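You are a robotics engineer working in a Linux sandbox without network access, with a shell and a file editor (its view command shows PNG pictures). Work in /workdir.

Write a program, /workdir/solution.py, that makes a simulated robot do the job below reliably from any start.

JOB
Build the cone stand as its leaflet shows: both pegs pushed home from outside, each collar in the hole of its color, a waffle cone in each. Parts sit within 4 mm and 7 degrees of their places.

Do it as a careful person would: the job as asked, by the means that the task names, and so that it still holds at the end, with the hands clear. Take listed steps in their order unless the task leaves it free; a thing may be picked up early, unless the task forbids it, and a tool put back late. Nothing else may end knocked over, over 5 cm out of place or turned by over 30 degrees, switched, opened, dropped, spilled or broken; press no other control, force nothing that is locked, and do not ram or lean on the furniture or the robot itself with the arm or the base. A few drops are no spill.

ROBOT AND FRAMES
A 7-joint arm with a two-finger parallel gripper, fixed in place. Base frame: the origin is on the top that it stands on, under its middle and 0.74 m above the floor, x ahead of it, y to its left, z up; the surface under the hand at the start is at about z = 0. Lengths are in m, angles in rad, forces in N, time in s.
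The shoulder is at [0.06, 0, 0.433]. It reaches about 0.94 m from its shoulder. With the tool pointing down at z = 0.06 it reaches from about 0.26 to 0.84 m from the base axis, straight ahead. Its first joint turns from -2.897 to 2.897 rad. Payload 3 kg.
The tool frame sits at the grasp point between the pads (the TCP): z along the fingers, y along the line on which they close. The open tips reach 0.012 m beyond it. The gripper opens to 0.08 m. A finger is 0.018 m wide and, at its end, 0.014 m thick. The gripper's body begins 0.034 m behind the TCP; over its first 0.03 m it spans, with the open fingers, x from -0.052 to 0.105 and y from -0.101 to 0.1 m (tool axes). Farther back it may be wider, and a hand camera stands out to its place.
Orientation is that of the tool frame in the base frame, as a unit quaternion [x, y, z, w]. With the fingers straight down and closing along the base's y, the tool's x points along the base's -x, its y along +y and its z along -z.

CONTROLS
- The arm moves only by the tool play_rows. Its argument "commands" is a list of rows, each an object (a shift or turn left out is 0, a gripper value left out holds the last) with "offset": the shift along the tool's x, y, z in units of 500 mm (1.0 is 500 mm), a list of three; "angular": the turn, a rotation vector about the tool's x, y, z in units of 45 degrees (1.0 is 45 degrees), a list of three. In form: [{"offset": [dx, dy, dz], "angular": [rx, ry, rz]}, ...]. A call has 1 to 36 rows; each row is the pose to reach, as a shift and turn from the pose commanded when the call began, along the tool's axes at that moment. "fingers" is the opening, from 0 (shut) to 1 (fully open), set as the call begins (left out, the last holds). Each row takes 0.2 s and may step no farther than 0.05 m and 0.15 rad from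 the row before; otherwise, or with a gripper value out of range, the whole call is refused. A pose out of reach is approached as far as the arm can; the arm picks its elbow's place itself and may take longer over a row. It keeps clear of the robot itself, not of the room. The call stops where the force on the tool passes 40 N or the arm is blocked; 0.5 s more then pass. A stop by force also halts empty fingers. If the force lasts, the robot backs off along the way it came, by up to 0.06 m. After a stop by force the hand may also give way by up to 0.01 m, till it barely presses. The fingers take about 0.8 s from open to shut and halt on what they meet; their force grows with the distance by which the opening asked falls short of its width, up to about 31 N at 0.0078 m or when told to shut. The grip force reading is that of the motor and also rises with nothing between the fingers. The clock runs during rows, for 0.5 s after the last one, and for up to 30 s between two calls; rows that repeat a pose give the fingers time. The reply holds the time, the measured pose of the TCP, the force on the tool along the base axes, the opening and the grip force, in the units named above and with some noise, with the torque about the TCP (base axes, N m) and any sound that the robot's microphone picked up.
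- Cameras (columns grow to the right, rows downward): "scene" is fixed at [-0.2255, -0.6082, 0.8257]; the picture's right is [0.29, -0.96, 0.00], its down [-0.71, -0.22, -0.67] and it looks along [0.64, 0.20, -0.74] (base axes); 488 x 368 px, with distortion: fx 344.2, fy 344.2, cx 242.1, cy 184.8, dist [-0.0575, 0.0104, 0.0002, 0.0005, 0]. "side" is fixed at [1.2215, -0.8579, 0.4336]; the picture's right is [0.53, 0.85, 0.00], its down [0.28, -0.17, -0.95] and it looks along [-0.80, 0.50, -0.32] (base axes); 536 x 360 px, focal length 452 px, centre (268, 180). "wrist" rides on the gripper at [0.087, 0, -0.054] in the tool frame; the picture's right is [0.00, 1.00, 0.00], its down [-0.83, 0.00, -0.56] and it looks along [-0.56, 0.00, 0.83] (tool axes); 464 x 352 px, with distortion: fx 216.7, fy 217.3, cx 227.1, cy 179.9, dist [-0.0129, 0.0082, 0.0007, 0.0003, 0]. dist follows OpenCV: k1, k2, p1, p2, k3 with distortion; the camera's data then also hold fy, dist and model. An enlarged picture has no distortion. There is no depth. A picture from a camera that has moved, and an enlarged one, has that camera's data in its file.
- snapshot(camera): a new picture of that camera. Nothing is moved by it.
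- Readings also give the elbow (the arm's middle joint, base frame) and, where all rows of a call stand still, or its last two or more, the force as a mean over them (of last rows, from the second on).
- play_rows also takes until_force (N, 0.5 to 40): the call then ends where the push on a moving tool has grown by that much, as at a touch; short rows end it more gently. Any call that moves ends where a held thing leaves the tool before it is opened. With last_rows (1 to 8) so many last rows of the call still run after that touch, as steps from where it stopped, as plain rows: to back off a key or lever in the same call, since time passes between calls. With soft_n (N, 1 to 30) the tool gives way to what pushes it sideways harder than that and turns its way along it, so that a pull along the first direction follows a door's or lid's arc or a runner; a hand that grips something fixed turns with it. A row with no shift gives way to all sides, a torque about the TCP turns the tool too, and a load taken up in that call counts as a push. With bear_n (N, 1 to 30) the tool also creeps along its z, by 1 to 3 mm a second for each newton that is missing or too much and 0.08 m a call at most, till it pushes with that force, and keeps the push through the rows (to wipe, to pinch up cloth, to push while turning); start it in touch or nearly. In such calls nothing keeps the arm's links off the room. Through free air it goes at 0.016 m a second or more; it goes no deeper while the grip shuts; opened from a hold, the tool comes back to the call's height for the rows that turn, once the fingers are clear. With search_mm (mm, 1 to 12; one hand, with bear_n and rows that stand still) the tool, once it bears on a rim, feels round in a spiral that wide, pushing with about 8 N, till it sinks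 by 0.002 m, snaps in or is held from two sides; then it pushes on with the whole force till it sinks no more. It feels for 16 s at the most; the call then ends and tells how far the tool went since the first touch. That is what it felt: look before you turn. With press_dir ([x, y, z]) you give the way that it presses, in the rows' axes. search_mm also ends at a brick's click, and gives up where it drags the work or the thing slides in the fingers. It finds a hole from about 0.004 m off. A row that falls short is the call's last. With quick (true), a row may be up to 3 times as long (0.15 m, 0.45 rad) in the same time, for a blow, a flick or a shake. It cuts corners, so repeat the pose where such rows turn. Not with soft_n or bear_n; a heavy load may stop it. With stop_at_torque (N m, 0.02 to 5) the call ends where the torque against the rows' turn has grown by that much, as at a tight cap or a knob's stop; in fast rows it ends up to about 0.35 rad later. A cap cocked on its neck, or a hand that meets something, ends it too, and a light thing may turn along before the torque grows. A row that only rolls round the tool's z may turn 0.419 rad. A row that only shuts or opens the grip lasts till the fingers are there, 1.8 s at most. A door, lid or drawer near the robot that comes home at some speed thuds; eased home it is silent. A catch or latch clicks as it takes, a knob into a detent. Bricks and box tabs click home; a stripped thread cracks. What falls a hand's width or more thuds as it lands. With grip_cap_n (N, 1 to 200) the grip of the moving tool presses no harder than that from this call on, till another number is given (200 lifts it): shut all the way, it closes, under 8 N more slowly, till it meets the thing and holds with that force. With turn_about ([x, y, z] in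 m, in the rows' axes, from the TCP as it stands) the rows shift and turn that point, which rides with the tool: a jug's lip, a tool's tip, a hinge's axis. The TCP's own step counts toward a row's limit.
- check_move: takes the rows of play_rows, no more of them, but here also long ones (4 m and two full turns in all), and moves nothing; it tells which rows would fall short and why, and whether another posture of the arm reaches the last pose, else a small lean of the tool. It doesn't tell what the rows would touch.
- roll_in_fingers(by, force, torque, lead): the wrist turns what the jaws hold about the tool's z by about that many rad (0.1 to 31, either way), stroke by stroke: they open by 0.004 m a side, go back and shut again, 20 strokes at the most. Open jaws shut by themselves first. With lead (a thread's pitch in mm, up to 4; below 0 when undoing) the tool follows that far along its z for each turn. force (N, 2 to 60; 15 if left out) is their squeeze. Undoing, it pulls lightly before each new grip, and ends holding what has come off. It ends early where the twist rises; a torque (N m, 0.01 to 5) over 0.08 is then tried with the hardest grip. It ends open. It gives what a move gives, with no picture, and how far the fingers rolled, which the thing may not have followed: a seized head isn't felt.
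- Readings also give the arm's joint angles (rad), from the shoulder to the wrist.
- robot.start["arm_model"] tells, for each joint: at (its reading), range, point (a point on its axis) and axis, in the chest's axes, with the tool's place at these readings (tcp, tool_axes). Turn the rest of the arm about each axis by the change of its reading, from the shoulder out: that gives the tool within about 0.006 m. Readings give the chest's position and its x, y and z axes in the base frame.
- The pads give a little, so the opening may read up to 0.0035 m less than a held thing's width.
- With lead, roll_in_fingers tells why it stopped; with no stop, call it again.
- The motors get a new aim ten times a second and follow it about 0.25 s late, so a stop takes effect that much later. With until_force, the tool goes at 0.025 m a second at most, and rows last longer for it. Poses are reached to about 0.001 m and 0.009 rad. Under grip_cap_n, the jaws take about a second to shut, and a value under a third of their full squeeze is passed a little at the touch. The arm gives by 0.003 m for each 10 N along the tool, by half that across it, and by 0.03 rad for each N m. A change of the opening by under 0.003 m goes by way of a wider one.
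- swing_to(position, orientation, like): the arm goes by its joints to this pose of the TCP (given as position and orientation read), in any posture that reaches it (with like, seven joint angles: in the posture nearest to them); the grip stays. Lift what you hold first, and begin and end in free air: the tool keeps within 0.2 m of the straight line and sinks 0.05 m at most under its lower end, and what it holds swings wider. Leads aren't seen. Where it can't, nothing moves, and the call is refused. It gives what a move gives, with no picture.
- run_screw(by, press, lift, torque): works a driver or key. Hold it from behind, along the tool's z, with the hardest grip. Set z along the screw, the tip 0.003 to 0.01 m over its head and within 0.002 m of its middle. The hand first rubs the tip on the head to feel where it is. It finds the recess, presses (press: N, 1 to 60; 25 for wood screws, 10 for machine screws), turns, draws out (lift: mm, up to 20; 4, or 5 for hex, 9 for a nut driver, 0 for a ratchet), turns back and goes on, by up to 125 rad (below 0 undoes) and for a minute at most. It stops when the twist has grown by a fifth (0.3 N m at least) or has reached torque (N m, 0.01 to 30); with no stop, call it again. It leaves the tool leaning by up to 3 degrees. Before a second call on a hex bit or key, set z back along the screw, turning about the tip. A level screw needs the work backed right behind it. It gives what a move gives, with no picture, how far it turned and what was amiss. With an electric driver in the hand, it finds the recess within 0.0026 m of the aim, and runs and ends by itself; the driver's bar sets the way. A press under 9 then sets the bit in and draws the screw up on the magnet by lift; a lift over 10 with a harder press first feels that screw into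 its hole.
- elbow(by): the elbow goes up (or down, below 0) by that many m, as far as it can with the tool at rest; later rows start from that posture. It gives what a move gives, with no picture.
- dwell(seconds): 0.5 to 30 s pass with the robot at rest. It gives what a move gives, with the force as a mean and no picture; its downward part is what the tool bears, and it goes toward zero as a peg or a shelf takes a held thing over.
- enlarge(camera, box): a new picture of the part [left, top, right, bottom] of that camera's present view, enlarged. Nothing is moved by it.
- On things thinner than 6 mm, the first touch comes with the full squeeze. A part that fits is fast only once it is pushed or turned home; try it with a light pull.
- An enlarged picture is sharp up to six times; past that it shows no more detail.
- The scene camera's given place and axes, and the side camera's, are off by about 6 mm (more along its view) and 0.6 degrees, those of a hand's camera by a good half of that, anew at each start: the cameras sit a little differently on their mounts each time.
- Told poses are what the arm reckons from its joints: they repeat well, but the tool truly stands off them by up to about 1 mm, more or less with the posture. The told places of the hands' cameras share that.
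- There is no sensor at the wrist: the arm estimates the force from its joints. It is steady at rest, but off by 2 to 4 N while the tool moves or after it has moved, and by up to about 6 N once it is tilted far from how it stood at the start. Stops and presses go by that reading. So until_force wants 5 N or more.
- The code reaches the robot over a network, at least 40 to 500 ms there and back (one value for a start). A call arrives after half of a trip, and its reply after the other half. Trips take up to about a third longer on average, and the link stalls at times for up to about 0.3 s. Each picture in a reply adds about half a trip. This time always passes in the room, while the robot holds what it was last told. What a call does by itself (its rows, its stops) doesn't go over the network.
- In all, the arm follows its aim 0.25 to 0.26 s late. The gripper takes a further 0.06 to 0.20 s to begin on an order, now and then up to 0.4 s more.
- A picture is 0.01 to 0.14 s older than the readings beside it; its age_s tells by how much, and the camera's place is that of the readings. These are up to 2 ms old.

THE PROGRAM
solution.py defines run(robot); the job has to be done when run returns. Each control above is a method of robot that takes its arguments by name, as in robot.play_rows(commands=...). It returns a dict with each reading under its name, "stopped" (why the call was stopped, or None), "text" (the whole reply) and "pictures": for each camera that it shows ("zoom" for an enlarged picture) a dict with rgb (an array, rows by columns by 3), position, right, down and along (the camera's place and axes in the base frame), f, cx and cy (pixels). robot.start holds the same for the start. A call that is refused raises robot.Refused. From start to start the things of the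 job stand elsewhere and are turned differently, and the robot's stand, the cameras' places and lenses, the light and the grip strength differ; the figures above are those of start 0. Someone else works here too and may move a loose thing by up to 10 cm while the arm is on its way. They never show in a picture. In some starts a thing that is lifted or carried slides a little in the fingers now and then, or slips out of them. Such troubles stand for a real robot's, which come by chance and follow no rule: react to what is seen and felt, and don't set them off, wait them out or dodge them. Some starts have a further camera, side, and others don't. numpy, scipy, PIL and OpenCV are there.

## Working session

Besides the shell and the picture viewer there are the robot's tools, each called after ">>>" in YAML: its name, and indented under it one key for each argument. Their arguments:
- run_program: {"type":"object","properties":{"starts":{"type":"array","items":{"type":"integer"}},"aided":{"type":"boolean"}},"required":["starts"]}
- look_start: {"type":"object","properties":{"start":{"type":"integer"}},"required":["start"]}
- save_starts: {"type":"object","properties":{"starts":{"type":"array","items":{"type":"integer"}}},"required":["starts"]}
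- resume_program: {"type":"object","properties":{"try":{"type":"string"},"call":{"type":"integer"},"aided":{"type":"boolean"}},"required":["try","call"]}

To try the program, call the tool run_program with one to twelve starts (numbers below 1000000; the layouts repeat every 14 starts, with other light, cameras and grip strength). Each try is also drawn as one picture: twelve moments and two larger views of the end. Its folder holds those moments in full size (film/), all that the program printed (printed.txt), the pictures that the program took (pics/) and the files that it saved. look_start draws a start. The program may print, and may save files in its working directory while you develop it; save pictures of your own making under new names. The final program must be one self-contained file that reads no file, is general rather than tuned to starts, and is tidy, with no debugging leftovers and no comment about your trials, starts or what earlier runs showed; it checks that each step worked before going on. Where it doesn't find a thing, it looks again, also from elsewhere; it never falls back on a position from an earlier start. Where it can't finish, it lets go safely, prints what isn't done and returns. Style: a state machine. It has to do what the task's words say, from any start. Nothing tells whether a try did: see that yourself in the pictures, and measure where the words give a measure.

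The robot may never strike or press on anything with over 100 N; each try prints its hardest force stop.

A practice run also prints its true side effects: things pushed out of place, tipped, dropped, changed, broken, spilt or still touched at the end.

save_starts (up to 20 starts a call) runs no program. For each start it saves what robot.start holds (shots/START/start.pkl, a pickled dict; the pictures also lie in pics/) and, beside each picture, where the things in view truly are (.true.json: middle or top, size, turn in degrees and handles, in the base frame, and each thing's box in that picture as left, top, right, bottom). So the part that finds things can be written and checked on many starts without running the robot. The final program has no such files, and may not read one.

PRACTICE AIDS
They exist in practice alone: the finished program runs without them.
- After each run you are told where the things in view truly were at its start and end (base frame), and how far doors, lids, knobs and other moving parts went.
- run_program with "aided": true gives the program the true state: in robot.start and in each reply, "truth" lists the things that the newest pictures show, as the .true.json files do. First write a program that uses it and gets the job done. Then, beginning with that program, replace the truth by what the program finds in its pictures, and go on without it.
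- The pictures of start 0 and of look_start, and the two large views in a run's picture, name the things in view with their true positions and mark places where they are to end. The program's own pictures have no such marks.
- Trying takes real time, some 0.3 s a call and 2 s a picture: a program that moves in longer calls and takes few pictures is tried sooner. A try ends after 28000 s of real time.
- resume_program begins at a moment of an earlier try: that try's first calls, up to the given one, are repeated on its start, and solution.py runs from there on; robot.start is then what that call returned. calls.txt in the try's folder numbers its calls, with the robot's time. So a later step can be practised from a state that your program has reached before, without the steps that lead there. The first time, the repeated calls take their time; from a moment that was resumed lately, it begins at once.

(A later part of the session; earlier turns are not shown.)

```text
   ik [-1.16 -0.15  0.15  2.53 -0.53  1.16 -0.7 ] 0.0001
swing [ 0.1922 -0.36    0.3263] e [-0.5 -0.2 -0.1] [0.1 0.1 0.1] F [0.6, 1.2, -2.3] w 0.08 0.1 q [-1.16, -0.14, 0.15, 2.53, -0.52, 1.16, -0.7] t 7.7  
go [ 0.1922 -0.36    0.3263] e [-0.2 -0.3 -0.2] [ 0.2  0.2 -0.1] F [0.4, 1.3, -1.8] w 0.08 0.1 q [-1.16, -0.14, 0.15, 2.53, -0.52, 1.16, -0.7] t 8.9  ['mean force: [0.39, 1.08, -1.77]']
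   ik [-0.45  0.59 -0.07  1.51 -0.04  1.17 -0.49] 0.0002
swing [ 0.646  -0.34    0.3122] e [ 0.4  0.  -0.2] [-0.2  0.2  0. ] F [-1.3, 0.9, -0.5] w 0.08 0.1 q [-0.46, 0.59, -0.06, 1.51, -0.05, 1.18, -0.49] t 12.6  
go [ 0.646  -0.34    0.3122] e [0.1 0.  0.2] [-0.2  0.2  0. ] F [-1.1, 1.0, -0.7] w 0.08 0.1 q [-0.46, 0.59, -0.06, 1.51, -0.05, 1.18, -0.49] t 13.8  ['mean force: [-1.22, 1.13, -0.63]']
   ik [-0.17  0.29 -0.3   2.32  0.16  0.55  0.98] 0.0004
swing [ 0.525  -0.2408  0.2225] e [-0.3  0.   0.3] [-0.1 -0.1  0.1] F [0.2, 1.0, -1.0] w 0.08 0.0 q [-0.19, 0.29, -0.28, 2.32, 0.15, 0.55, 0.99] t 17.7  
go [ 0.525  -0.2408  0.2225] e [-0.2 -0.2  0.2] [0.  0.  0.2] F [0.1, 1.4, -0.6] w 0.08 0.0 q [-0.19, 0.29, -0.28, 2.32, 0.15, 0.55, 0.98] t 18.9  ['mean force: [0.32, 1.4, -0.68]']
   ik [-0.45  0.52 -0.1   1.73 -0.25  1.43 -0.45] 0.0002
swing [ 0.507  -0.334   0.2783] e [-0.   0.2 -0. ] [-0.  -0.1 -0.1] F [0.6, -0.5, 0.3] w 0.08 0.0 q [-0.43, 0.52, -0.13, 1.73, -0.24, 1.43, -0.46] t 22.2  
go [ 0.507  -0.334   0.2783] e [-0.   0.2 -0.1] [ 0.1 -0.1 -0.1] F [0.9, -0.4, 0.3] w 0.08 0.1 q [-0.43, 0.52, -0.13, 1.73, -0.24, 1.43, -0.46] t 23.4  ['mean force: [0.84, -0.4, 0.21]']
   ik [-1.17  0.35  0.28  2.22 -0.17  0.59 -2.34] 0.0003
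swing [ 0.405  -0.4272  0.2225] e [-0.5 -0.4 -0.1] [-0.1  0.1  0.2] F [0.9, 1.7, 0.5] w 0.08 0.0 q [-1.14, 0.34, 0.24, 2.22, -0.15, 0.59, -2.36] t 27.5  
go [ 0.405  -0.4272  0.2225] e [-0.4 -0.4 -0.2] [-0.1  0.1  0. ] F [0.7, 1.5, 0.6] w 0.08 0.1 q [-1.14, 0.34, 0.24, 2.22, -0.15, 0.59, -2.35] t 28.7  ['mean force: [0.74, 1.58, 0.62]']

start 8: the program ran to its end; ended at 26 s after 22 calls; force stops 0; side effects: none; picture: runs/008_start8/film.png
truly, at the start (base frame, m): slate foot middle [0.446, -0.307, 0.012], turned -3.0 degrees; drip dish middle [0.097, -0.322, 0.021], turned 0.0 degrees; upright middle [0.057, -0.232, 0.076], turned 0.0 degrees; locking peg middle [0.059, -0.482, 0.019], turned 0.0 degrees; drip dish middle [0.097, -0.407, 0.021], turned 0.0 degrees; upright middle [0.112, -0.232, 0.076], turned 0.0 degrees; locking peg middle [0.125, -0.482, 0.019], turned 180.0 degrees; cone rack middle [0.222, -0.343, 0.022], turned 90.0 degrees; cone collar middle [0.704, -0.467, 0.019], turned 0.0 degrees; waffle cone middle [0.798, -0.467, 0.07], turned 0.0 degrees; cone collar middle [0.704, -0.383, 0.019], turned 0.0 degrees; waffle cone middle [0.798, -0.383, 0.07], turned 0.0 degrees; cone collar middle [0.704, -0.299, 0.019], turned 0.0 degrees; waffle cone middle [0.798, -0.299, 0.07], turned 0.0 degrees; cone collar middle [0.704, -0.215, 0.019], turned 0.0 degrees; waffle cone middle [0.798, -0.215, 0.07], turned 0.0 degrees
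truly, at the end (base frame, m): slate foot middle [0.446, -0.307, 0.012], turned -3.0 degrees; drip dish middle [0.097, -0.322, 0.021], turned 0.0 degrees; upright middle [0.057, -0.232, 0.076], turned 0.0 degrees; locking peg middle [0.059, -0.482, 0.019], turned 0.0 degrees; drip dish middle [0.097, -0.407, 0.021], turned 0.0 degrees; upright middle [0.112, -0.232, 0.076], turned 0.0 degrees; locking peg middle [0.125, -0.482, 0.019], turned 180.0 degrees; cone rack middle [0.222, -0.343, 0.022], turned 90.0 degrees; cone collar middle [0.704, -0.467, 0.019], turned 0.0 degrees; waffle cone middle [0.798, -0.467, 0.07], turned 0.0 degrees; cone collar middle [0.704, -0.383, 0.019], turned 0.0 degrees; waffle cone middle [0.798, -0.383, 0.07], turned 0.0 degrees; cone collar middle [0.704, -0.299, 0.019], turned 0.0 degrees; waffle cone middle [0.798, -0.299, 0.07], turned 0.0 degrees; cone collar middle [0.704, -0.215, 0.019], turned 0.0 degrees; waffle cone middle [0.798, -0.215, 0.07], turned 0.0 degrees
e [-0.9  0.1 -0.1] [0. 0. 0.] F [-0.9, -0.5, -1.0] w 0.08 0.1 q [0.03, -0.22, 0.04, 2.51, 0.01, 0.85, 0.06] t 1.2  
   ik [-0.49  0.39 -0.07  1.71 -0.28  1.56 -0.49] 0.0002
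swing [ 0.4922 -0.34    0.3563] e [-0.  -0.6  0.1] [-0.  -0.1 -0.1] F [-1.9, 1.3, 0.5] w 0.08 0.1 q [-0.46, 0.39, -0.1, 1.71, -0.27, 1.56, -0.5] t 3.4  
go [ 0.4922 -0.34    0.3563] e [-0.  -0.3  0.1] [-0.1 -0.1 -0.1] F [-1.4, 0.6, 0.5] w 0.08 0.0 q [-0.46, 0.39, -0.1, 1.71, -0.27, 1.56, -0.49] t 4.4  ['mean force: [-1.46, 0.64, 0.74]']
   ik [-1.16 -0.15  0.15  2.53 -0.53  1.16 -0.7 ] 0.0001
swing [ 0.1922 -0.36    0.3263] e [-0.5 -0.2  0.3] [-0.2  0.1  0.1] F [-0.2, -0.2, 1.2] w 0.08 0.0 q [-1.15, -0.15, 0.14, 2.53, -0.53, 1.16, -0.7] t 6.8  
go [ 0.1922 -0.36    0.3263] e [ 0.  -0.3  0.3] [-0.2  0.1  0.1] F [-0.5, 0.1, 0.5] w 0.08 0.0 q [-1.15, -0.15, 0.14, 2.53, -0.53, 1.16, -0.7] t 7.9  ['mean force: [-0.4, 0.22, 0.5]']
   ik [-0.45  0.59 -0.07  1.51 -0.04  1.17 -0.49] 0.0002
swing [ 0.646  -0.34    0.3122] e [ 0.7  0.6 -0.2] [0. 0. 0.] F [-1.4, -0.9, -0.3] w 0.08 0.1 q [-0.46, 0.59, -0.06, 1.51, -0.04, 1.18, -0.49] t 10.9  
go [ 0.646  -0.34    0.3122] e [0.4 0.1 0. ] [ 0.  -0.2  0. ] F [-1.5, -0.2, 0.2] w 0.08 0.0 q [-0.46, 0.59, -0.06, 1.51, -0.04, 1.17, -0.49] t 12.0  ['mean force: [-1.64, -0.04, 0.48]']
   ik [-0.17  0.22 -0.27  2.42  0.12  0.51  1.04] 0.0004
swing [ 0.506  -0.2138  0.2225] e [0.2 0.2 0.2] [-0.1  0.1 -0. ] F [-0.8, 0.2, 0.3] w 0.08 0.0 q [-0.15, 0.22, -0.28, 2.42, 0.12, 0.51, 1.04] t 15.4  
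go [ 0.506  -0.2138  0.2225] e [ 0.1  0.  -0.1] [-0.1  0.1  0.1] F [-1.0, 0.4, 0.1] w 0.08 0.1 q [-0.16, 0.22, -0.28, 2.42, 0.12, 0.52, 1.04] t 16.4  ['mean force: [-1.08, 0.38, 0.13]']
   ik [-0.44  0.43 -0.09  1.86 -0.26  1.39 -0.41] 0.0002
swing [ 0.488  -0.307   0.2783] e [-0.1  0.   0.1] [ 0.1  0.1 -0. ] F [-1.0, 1.5, -1.5] w 0.08 0.0 q [-0.44, 0.43, -0.09, 1.86, -0.25, 1.39, -0.42] t 19.4  
go [ 0.488  -0.307   0.2783] e [-0.1 -0.1  0.2] [ 0.1  0.1 -0.1] F [-0.7, 1.4, -1.4] w 0.08 0.0 q [-0.44, 0.43, -0.09, 1.86, -0.25, 1.39, -0.42] t 20.5  ['mean force: [-0.78, 1.59, -1.38]']
   ik [-1.15  0.27  0.25  2.34 -0.13  0.54 -2.36] 0.0003
swing [ 0.386  -0.4002  0.2225] e [-0.6  0.1 -0.4] [-0.2  0.   0. ] F [-2.1, 1.7, 0.1] w 0.08 0.1 q [-1.12, 0.26, 0.22, 2.35, -0.12, 0.54, -2.37] t 24.2  
go [ 0.386  -0.4002  0.2225] e [-0.5  0.1 -0.4] [-0.2  0.  -0.2] F [-2.3, 1.0, 0.2] w 0.08 0.0 q [-1.12, 0.27, 0.22, 2.35, -0.12, 0.54, -2.37] t 25.3  ['mean force: [-2.1, 1.12, 0.25]']

start 9: the program ran to its end; ended at 28 s after 22 calls; force stops 0; side effects: none; picture: runs/008_start9/film.png
truly, at the start (base frame, m): slate foot middle [0.467, -0.324, 0.012], turned -5.0 degrees; drip dish middle [0.093, -0.315, 0.021], turned 0.0 degrees; upright middle [0.053, -0.225, 0.076], turned 0.0 degrees; locking peg middle [0.055, -0.475, 0.019], turned 0.0 degrees; drip dish middle [0.093, -0.4, 0.021], turned 0.0 degrees; upright middle [0.108, -0.225, 0.076], turned 0.0 degrees; locking peg middle [0.122, -0.475, 0.019], turned -180.0 degrees; cone rack middle [0.218, -0.335, 0.022], turned 90.0 degrees; cone collar middle [0.704, -0.467, 0.019], turned 0.0 degrees; waffle cone middle [0.798, -0.467, 0.07], turned 0.0 degrees; cone collar middle [0.704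, -0.383, 0.019], turned 0.0 degrees; waffle cone middle [0.798, -0.383, 0.07], turned 0.0 degrees; cone collar middle [0.704, -0.299, 0.019], turned 0.0 degrees; waffle cone middle [0.798, -0.299, 0.07], turned 0.0 degrees; cone collar middle [0.704, -0.215, 0.019], turned 0.0 degrees; waffle cone middle [0.798, -0.215, 0.07], turned 0.0 degrees
truly, at the end (base frame, m): slate foot middle [0.467, -0.324, 0.012], turned -5.0 degrees; drip dish middle [0.093, -0.315, 0.021], turned 0.0 degrees; upright middle [0.053, -0.225, 0.076], turned 0.0 degrees; locking peg middle [0.055, -0.475, 0.019], turned 0.0 degrees; drip dish middle [0.093, -0.4, 0.021], turned 0.0 degrees; upright middle [0.108, -0.225, 0.076], turned 0.0 degrees; locking peg middle [0.122, -0.475, 0.019], turned -180.0 degrees; cone rack middle [0.218, -0.335, 0.022], turned 90.0 degrees; cone collar middle [0.704, -0.467, 0.019], turned 0.0 degrees; waffle cone middle [0.798, -0.467, 0.07], turned 0.0 degrees; cone collar middle [0.704, -0.383, 0.019], turned 0.0 degrees; waffle cone middle [0.798, -0.383, 0.07], turned 0.0 degrees; cone collar middle [0.704, -0.299, 0.019], turned 0.0 degrees; waffle cone middle [0.798, -0.299, 0.07], turned 0.0 degrees; cone collar middle [0.704, -0.215, 0.019], turned 0.0 degrees; waffle cone middle [0.798, -0.215, 0.07], turned 0.0 degrees
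. ] [ 0.   0.  -0.1] F [-1.3, 0.0, -3.4] w 0.08 0.0 q [-1.18, -0.18, -0.02, 2.45, -0.0, 0.87, -1.19] t 1.4  
   ik [-0.49  0.39 -0.07  1.71 -0.28  1.56 -0.49] 0.0002
swing [ 0.4922 -0.34    0.3563] e [ 0.4  0.4 -0.2] [ 0.  -0.2  0.1] F [-0.6, -2.4, -1.1] w 0.08 0.0 q [-0.49, 0.39, -0.08, 1.71, -0.28, 1.56, -0.49] t 3.6  
go [ 0.4922 -0.34    0.3563] e [ 0.2  0.1 -0.1] [ 0.  -0.2  0.1] F [-0.6, -1.4, -0.7] w 0.08 0.1 q [-0.49, 0.39, -0.08, 1.71, -0.28, 1.56, -0.49] t 4.7  ['mean force: [-0.59, -1.52, -0.81]']
   ik [-1.16 -0.15  0.15  2.53 -0.53  1.16 -0.7 ] 0.0001
swing [ 0.1922 -0.36    0.3263] e [-0.3 -0.4 -0.1] [ 0.1 -0.2 -0. ] F [1.3, -0.9, -1.6] w 0.08 0.1 q [-1.12, -0.14, 0.1, 2.53, -0.53, 1.16, -0.7] t 7.1  
go [ 0.1922 -0.36    0.3263] e [ 0.1 -0.5 -0.1] [ 0.1 -0.1 -0.1] F [0.5, -0.4, -0.9] w 0.08 0.1 q [-1.11, -0.14, 0.1, 2.53, -0.53, 1.16, -0.7] t 8.2  ['mean force: [0.62, -0.39, -1.18]']
   ik [-0.45  0.59 -0.07  1.51 -0.04  1.17 -0.5 ] 0.0003
swing [ 0.646  -0.34    0.3122] e [-0.1 -0.7  0.9] [0.  0.1 0.1] F [-0.5, 0.8, -1.3] w 0.08 0.0 q [-0.45, 0.59, -0.07, 1.51, -0.04, 1.18, -0.5] t 11.9  
go [ 0.646  -0.34    0.3122] e [-0.2 -0.7  0.5] [0.  0.2 0.1] F [-0.4, 0.9, -1.6] w 0.08 0.1 q [-0.45, 0.59, -0.07, 1.51, -0.04, 1.18, -0.5] t 12.9  ['mean force: [-0.42, 0.7, -1.42]']
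   ik [-0.15  0.28 -0.3   2.32  0.16  0.55  1.  ] 0.0004
swing [ 0.527  -0.2308  0.2225] e [-0.7 -0.9  0.2] [-0.2 -0.  -0.2] F [-0.4, -0.3, -0.2] w 0.08 0.1 q [-0.16, 0.28, -0.29, 2.33, 0.15, 0.55, 1.0] t 16.3  
go [ 0.527  -0.2308  0.2225] e [-0.7 -1.   0. ] [-0.2 -0.  -0. ] F [-0.2, -0.7, -1.0] w 0.08 0.1 q [-0.16, 0.28, -0.29, 2.33, 0.15, 0.55, 1.0] t 17.4  ['mean force: [-0.49, -0.33, -1.0]']
   ik [-0.44  0.51 -0.1   1.74 -0.25  1.43 -0.44] 0.0002
swing [ 0.509  -0.324   0.2783] e [ 0.4 -0.1 -0.1] [-0.  -0.2 -0.1] F [0.5, -1.0, 0.0] w 0.08 0.1 q [-0.41, 0.51, -0.14, 1.74, -0.23, 1.42, -0.45] t 21.2  
go [ 0.509  -0.324   0.2783] e [ 0.3 -0.2 -0.2] [-0.  -0.2 -0.1] F [0.8, -0.5, -0.5] w 0.08 0.2 q [-0.41, 0.51, -0.14, 1.74, -0.23, 1.42, -0.45] t 22.2  ['mean force: [0.69, -0.69, -0.48]']
   ik [-1.15  0.33  0.27  2.25 -0.16  0.58 -2.34] 0.0003
swing [ 0.407  -0.4172  0.2225] e [ 0.  -0.2 -0.3] [0. 0. 0.] F [0.1, -0.2, -1.3] w 0.08 0.0 q [-1.11, 0.33, 0.22, 2.25, -0.13, 0.58, -2.36] t 25.9  
go [ 0.407  -0.4172  0.2225] e [ 0.  -0.3 -0.2] [0. 0. 0.] F [1.1, -0.1, -0.4] w 0.08 0.1 q [-1.11, 0.33, 0.22, 2.25, -0.13, 0.58, -2.36] t 27.0  ['mean force: [0.82, -0.41, -0.16]']

start 10: the program ran to its end; ended at 26 s after 22 calls; force stops 0; side effects: none; picture: runs/008_start10/film.png
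truly, at the start (base frame, m): slate foot middle [0.408, -0.335, 0.012], turned -5.0 degrees; drip dish middle [0.047, -0.322, 0.021], turned 0.0 degrees; upright middle [0.007, -0.232, 0.076], turned 0.0 degrees; locking peg middle [0.009, -0.482, 0.019], turned 0.0 degrees; drip dish middle [0.047, -0.407, 0.021], turned 0.0 degrees; upright middle [0.062, -0.232, 0.076], turned 0.0 degrees; locking peg middle [0.075, -0.482, 0.019], turned 180.0 degrees; cone rack middle [0.172, -0.343, 0.022], turned 90.0 degrees; cone collar middle [0.654, -0.467, 0.019], turned 0.0 degrees; waffle cone middle [0.748, -0.467, 0.07], turned 0.0 degrees; cone collar middle [0.654, -0.383, 0.019], turned 0.0 degrees; waffle cone middle [0.748, -0.383, 0.07], turned 0.0 degrees; cone collar middle [0.654, -0.299, 0.019], turned 0.0 degrees; waffle cone middle [0.748, -0.299, 0.07], turned 0.0 degrees; cone collar middle [0.654, -0.215, 0.019], turned 0.0 degrees; waffle cone middle [0.748, -0.215, 0.07], turned 0.0 degrees
truly, at the end (base frame, m): slate foot middle [0.408, -0.335, 0.012], turned -5.0 degrees; drip dish middle [0.047, -0.322, 0.021], turned 0.0 degrees; upright middle [0.007, -0.232, 0.076], turned 0.0 degrees; locking peg middle [0.009, -0.482, 0.019], turned 0.0 degrees; drip dish middle [0.047, -0.407, 0.021], turned 0.0 degrees; upright middle [0.062, -0.232, 0.076], turned 0.0 degrees; locking peg middle [0.075, -0.482, 0.019], turned 180.0 degrees; cone rack middle [0.172, -0.343, 0.022], turned 90.0 degrees; cone collar middle [0.654, -0.467, 0.019], turned 0.0 degrees; waffle cone middle [0.748, -0.467, 0.07], turned 0.0 degrees; cone collar middle [0.654, -0.383, 0.019], turned 0.0 degrees; waffle cone middle [0.748, -0.383, 0.07], turned 0.0 degrees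; cone collar middle [0.654, -0.299, 0.019], turned 0.0 degrees; waffle cone middle [0.748, -0.299, 0.07], turned 0.0 degrees; cone collar middle [0.654, -0.215, 0.019], turned 0.0 degrees; waffle cone middle [0.748, -0.215, 0.07], turned 0.0 degrees
.5, -0.6, 1.7] w 0.0801 0.0 q [-0.66, -0.04, -0.02, 2.32, -0.0, 0.87, -0.68] t 1.4  
   ik [-0.49  0.39 -0.07  1.71 -0.28  1.56 -0.49] 0.0002
swing [ 0.4922 -0.34    0.3563] e [-0.1  0.2 -0.1] [ 0.1 -0.1 -0. ] F [0.6, -0.4, 0.1] w 0.0801 0.0 q [-0.49, 0.39, -0.07, 1.71, -0.28, 1.56, -0.49] t 3.3  
go [ 0.4922 -0.34    0.3563] e [-0.2  0.2 -0. ] [ 0.1 -0.1 -0. ] F [0.4, -0.5, 0.8] w 0.0801 0.0 q [-0.49, 0.39, -0.07, 1.71, -0.28, 1.56, -0.49] t 4.4  ['mean force: [0.53, -0.43, 0.67]']
   ik [-1.16 -0.15  0.15  2.53 -0.53  1.16 -0.7 ] 0.0001
swing [ 0.1922 -0.36    0.3263] e [-0.7 -0.2  0.4] [-0.1 -0.1  0. ] F [-0.1, -1.4, 2.6] w 0.0801 0.1 q [-1.14, -0.15, 0.13, 2.53, -0.53, 1.16, -0.7] t 6.8  
go [ 0.1922 -0.36    0.3263] e [-0.2 -0.2  0.4] [-0.1 -0.1 -0.1] F [0.0, -1.7, 2.5] w 0.0801 0.0 q [-1.14, -0.15, 0.13, 2.53, -0.53, 1.16, -0.7] t 7.8  ['mean force: [0.02, -1.47, 2.38]']
   ik [-0.45  0.59 -0.07  1.51 -0.04  1.17 -0.5 ] 0.0002
swing [ 0.646  -0.34    0.3122] e [0.2 0.  0.1] [-0.   0.2 -0.1] F [0.3, -0.8, 1.7] w 0.0801 0.1 q [-0.45, 0.59, -0.07, 1.5, -0.04, 1.18, -0.49] t 10.8  
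go [ 0.646  -0.34    0.3122] e [ 0.1 -0.2  0.1] [-0.   0.1 -0.1] F [0.0, -2.1, 1.7] w 0.0801 0.0 q [-0.46, 0.59, -0.07, 1.51, -0.04, 1.18, -0.49] t 11.9  ['mean force: [-0.15, -2.01, 1.69]']
   ik [-0.31  0.17 -0.22  2.49  0.08  0.49  0.98] 0.0004
swing [ 0.468  -0.2418  0.2225] e [ 0.7 -0.1  0.1] [ 0.  -0.2  0.2] F [0.5, 0.5, 0.8] w 0.0801 0.0 q [-0.27, 0.18, -0.25, 2.49, 0.09, 0.48, 0.96] t 15.2  
go [ 0.468  -0.2418  0.2225] e [ 0.1  0.1 -0.4] [ 0.   0.  -0.2] F [2.2, -0.3, 2.5] w 0.0801 0.0 q [-0.27, 0.18, -0.25, 2.49, 0.09, 0.49, 0.97] t 16.3  ['mean force: [1.92, -0.23, 2.14]']
   ik [-0.53  0.38 -0.07  1.94 -0.31  1.34 -0.45] 0.0001
swing [ 0.45   -0.335   0.2783] e [-0.1  0.1  0.1] [ 0.  -0.2  0. ] F [1.8, -1.3, -1.6] w 0.0801 0.1 q [-0.52, 0.38, -0.09, 1.94, -0.3, 1.34, -0.46] t 19.3  
go [ 0.45   -0.335   0.2783] e [-0.3  0.1  0.4] [-0.  -0.2 -0.1] F [1.5, -1.6, -0.8] w 0.0801 0.1 q [-0.52, 0.38, -0.09, 1.94, -0.3, 1.34, -0.45] t 20.4  ['mean force: [1.66, -1.56, -0.86]']
   ik [-1.26  0.27  0.27  2.34 -0.14  0.54 -2.45] 0.0003
swing [ 0.348  -0.4282  0.2225] e [ 0.3 -0.2  0. ] [ 0.1  0.1 -0.2] F [-0.5, 0.0, 1.6] w 0.0801 0.1 q [-1.19, 0.26, 0.21, 2.34, -0.11, 0.54, -2.47] t 24.2  
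go [ 0.348  -0.4282  0.2225] e [ 0.4 -0.2  0. ] [ 0.   0.2 -0.2] F [-0.3, 0.5, 1.3] w 0.0801 0.1 q [-1.19, 0.27, 0.2, 2.34, -0.11, 0.54, -2.47] t 25.3  ['mean force: [-0.45, 0.58, 1.63]']

start 11: the program ran to its end; ended at 26 s after 22 calls; force stops 0; side effects: none; picture: runs/008_start11/film.png
truly, at the start (base frame, m): slate foot middle [0.416, -0.334, 0.012], turned 1.0 degrees; drip dish middle [0.047, -0.322, 0.021], turned 0.0 degrees; upright middle [0.007, -0.232, 0.076], turned 0.0 degrees; locking peg middle [0.009, -0.482, 0.019], turned 0.0 degrees; drip dish middle [0.047, -0.407, 0.021], turned 0.0 degrees; upright middle [0.062, -0.232, 0.076], turned 0.0 degrees; locking peg middle [0.075, -0.482, 0.019], turned 180.0 degrees; cone rack middle [0.172, -0.343, 0.022], turned 90.0 degrees; cone collar middle [0.654, -0.467, 0.019], turned 0.0 degrees; waffle cone middle [0.748, -0.467, 0.07], turned 0.0 degrees; cone collar middle [0.654, -0.383, 0.019], turned 0.0 degrees; waffle cone middle [0.748, -0.383, 0.07], turned 0.0 degrees; cone collar middle [0.654, -0.299, 0.019], turned 0.0 degrees; waffle cone middle [0.748, -0.299, 0.07], turned 0.0 degrees; cone collar middle [0.654, -0.215, 0.019], turned 0.0 degrees; waffle cone middle [0.748, -0.215, 0.07], turned 0.0 degrees
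truly, at the end (base frame, m): slate foot middle [0.416, -0.334, 0.012], turned 1.0 degrees; drip dish middle [0.047, -0.322, 0.021], turned 0.0 degrees; upright middle [0.007, -0.232, 0.076], turned 0.0 degrees; locking peg middle [0.009, -0.482, 0.019], turned 0.0 degrees; drip dish middle [0.047, -0.407, 0.021], turned 0.0 degrees; upright middle [0.062, -0.232, 0.076], turned 0.0 degrees; locking peg middle [0.075, -0.482, 0.019], turned 180.0 degrees; cone rack middle [0.172, -0.343, 0.022], turned 90.0 degrees; cone collar middle [0.654, -0.467, 0.019], turned 0.0 degrees; waffle cone middle [0.748, -0.467, 0.07], turned 0.0 degrees; cone collar middle [0.654, -0.383, 0.019], turned 0.0 degrees; waffle cone middle [0.748, -0.383, 0.07], turned 0.0 degrees; cone collar middle [0.654, -0.299, 0.019], turned 0.0 degrees; waffle cone middle [0.748, -0.299, 0.07], turned 0.0 degrees; cone collar middle [0.654, -0.215, 0.019], turned 0.0 degrees; waffle cone middle [0.748, -0.215, 0.07], turned 0.0 degrees
2  0.4  0.4] [0.1 0.  0. ] F [-0.3, -0.2, 0.2] w 0.08 0.0 q [0.03, -0.29, -0.1, 2.56, -0.04, 0.87, -0.05] t 1.2  
   ik [-0.49  0.39 -0.07  1.71 -0.28  1.56 -0.49] 0.0002
swing [ 0.4922 -0.34    0.3563] e [-0.  -0.5  0.1] [0.1 0.1 0.2] F [2.2, 0.0, -3.0] w 0.08 0.0 q [-0.47, 0.39, -0.1, 1.71, -0.27, 1.56, -0.5] t 3.5  
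go [ 0.4922 -0.34    0.3563] e [0.2 0.  0.2] [-0.   0.1  0.4] F [1.8, -0.2, -4.0] w 0.08 0.0 q [-0.47, 0.39, -0.1, 1.71, -0.28, 1.56, -0.5] t 4.5  ['mean force: [1.87, -0.17, -3.72]']
   ik [-1.16 -0.15  0.15  2.53 -0.53  1.16 -0.7 ] 0.0001
swing [ 0.1922 -0.36    0.3263] e [-0.4 -0.2  0.2] [-0.2  0.1  0.1] F [2.1, 0.1, -2.6] w 0.08 0.0 q [-1.15, -0.15, 0.14, 2.53, -0.53, 1.16, -0.7] t 7.0  
go [ 0.1922 -0.36    0.3263] e [ 0.  -0.3  0.2] [-0.1  0.1 -0.1] F [2.7, -0.6, -2.5] w 0.08 0.0 q [-1.15, -0.15, 0.14, 2.53, -0.53, 1.16, -0.7] t 8.1  ['mean force: [2.58, -0.38, -2.34]']
   ik [-0.45  0.59 -0.07  1.51 -0.04  1.17 -0.49] 0.0002
swing [ 0.646  -0.34    0.3122] e [0.3 0.2 0. ] [-0.   0.2 -0.1] F [-0.1, -3.0, -0.3] w 0.08 0.1 q [-0.45, 0.59, -0.07, 1.51, -0.04, 1.18, -0.49] t 11.2  
go [ 0.646  -0.34    0.3122] e [-0.  -0.1  0.2] [-0.   0.2 -0.1] F [0.3, -2.1, -0.6] w 0.08 0.1 q [-0.45, 0.59, -0.07, 1.51, -0.04, 1.18, -0.49] t 12.3  ['mean force: [0.45, -2.05, -0.51]']
   ik [-0.28  0.19 -0.23  2.47  0.09  0.49  0.98] 0.0004
swing [ 0.476  -0.2408  0.2225] e [0.7 0.1 0.1] [-0.3 -0.2  0.1] F [0.3, -0.1, -2.3] w 0.08 0.0 q [-0.26, 0.19, -0.25, 2.47, 0.09, 0.49, 0.98] t 15.7  
go [ 0.476  -0.2408  0.2225] e [ 0.4  0.3 -0.2] [-0.2 -0.1  0.2] F [0.4, -0.7, -2.8] w 0.08 0.1 q [-0.26, 0.19, -0.25, 2.47, 0.09, 0.49, 0.98] t 16.7  ['mean force: [0.42, -0.76, -2.73]']
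   ik [-0.51  0.4  -0.08  1.91 -0.3   1.35 -0.45] 0.0001
swing [ 0.458  -0.334   0.2783] e [-0.9 -0.3  0.3] [0.4 0.1 0. ] F [1.4, -2.5, 0.2] w 0.08 0.0 q [-0.48, 0.4, -0.12, 1.91, -0.28, 1.35, -0.47] t 19.8  
go [ 0.458  -0.334   0.2783] e [-0.5 -0.2  0.5] [ 0.2  0.1 -0.1] F [1.7, -2.0, -0.4] w 0.08 0.0 q [-0.48, 0.4, -0.12, 1.91, -0.28, 1.35, -0.46] t 20.9  ['mean force: [1.56, -2.26, -0.24]']
   ik [-1.24  0.28  0.27  2.33 -0.14  0.55 -2.43] 0.0003
swing [ 0.356  -0.4272  0.2225] e [ 0.1 -0.1 -0.1] [ 0.2 -0.   0.2] F [-1.1, 0.6, 0.5] w 0.08 0.0 q [-1.19, 0.28, 0.22, 2.33, -0.11, 0.55, -2.46] t 24.7  
go [ 0.356  -0.4272  0.2225] e [ 0.2 -0.1 -0.1] [ 0.2 -0.   0.2] F [-0.8, 0.2, 0.6] w 0.08 0.2 q [-1.19, 0.28, 0.22, 2.33, -0.11, 0.55, -2.46] t 25.8  ['mean force: [-0.71, 0.48, 0.69]']
```

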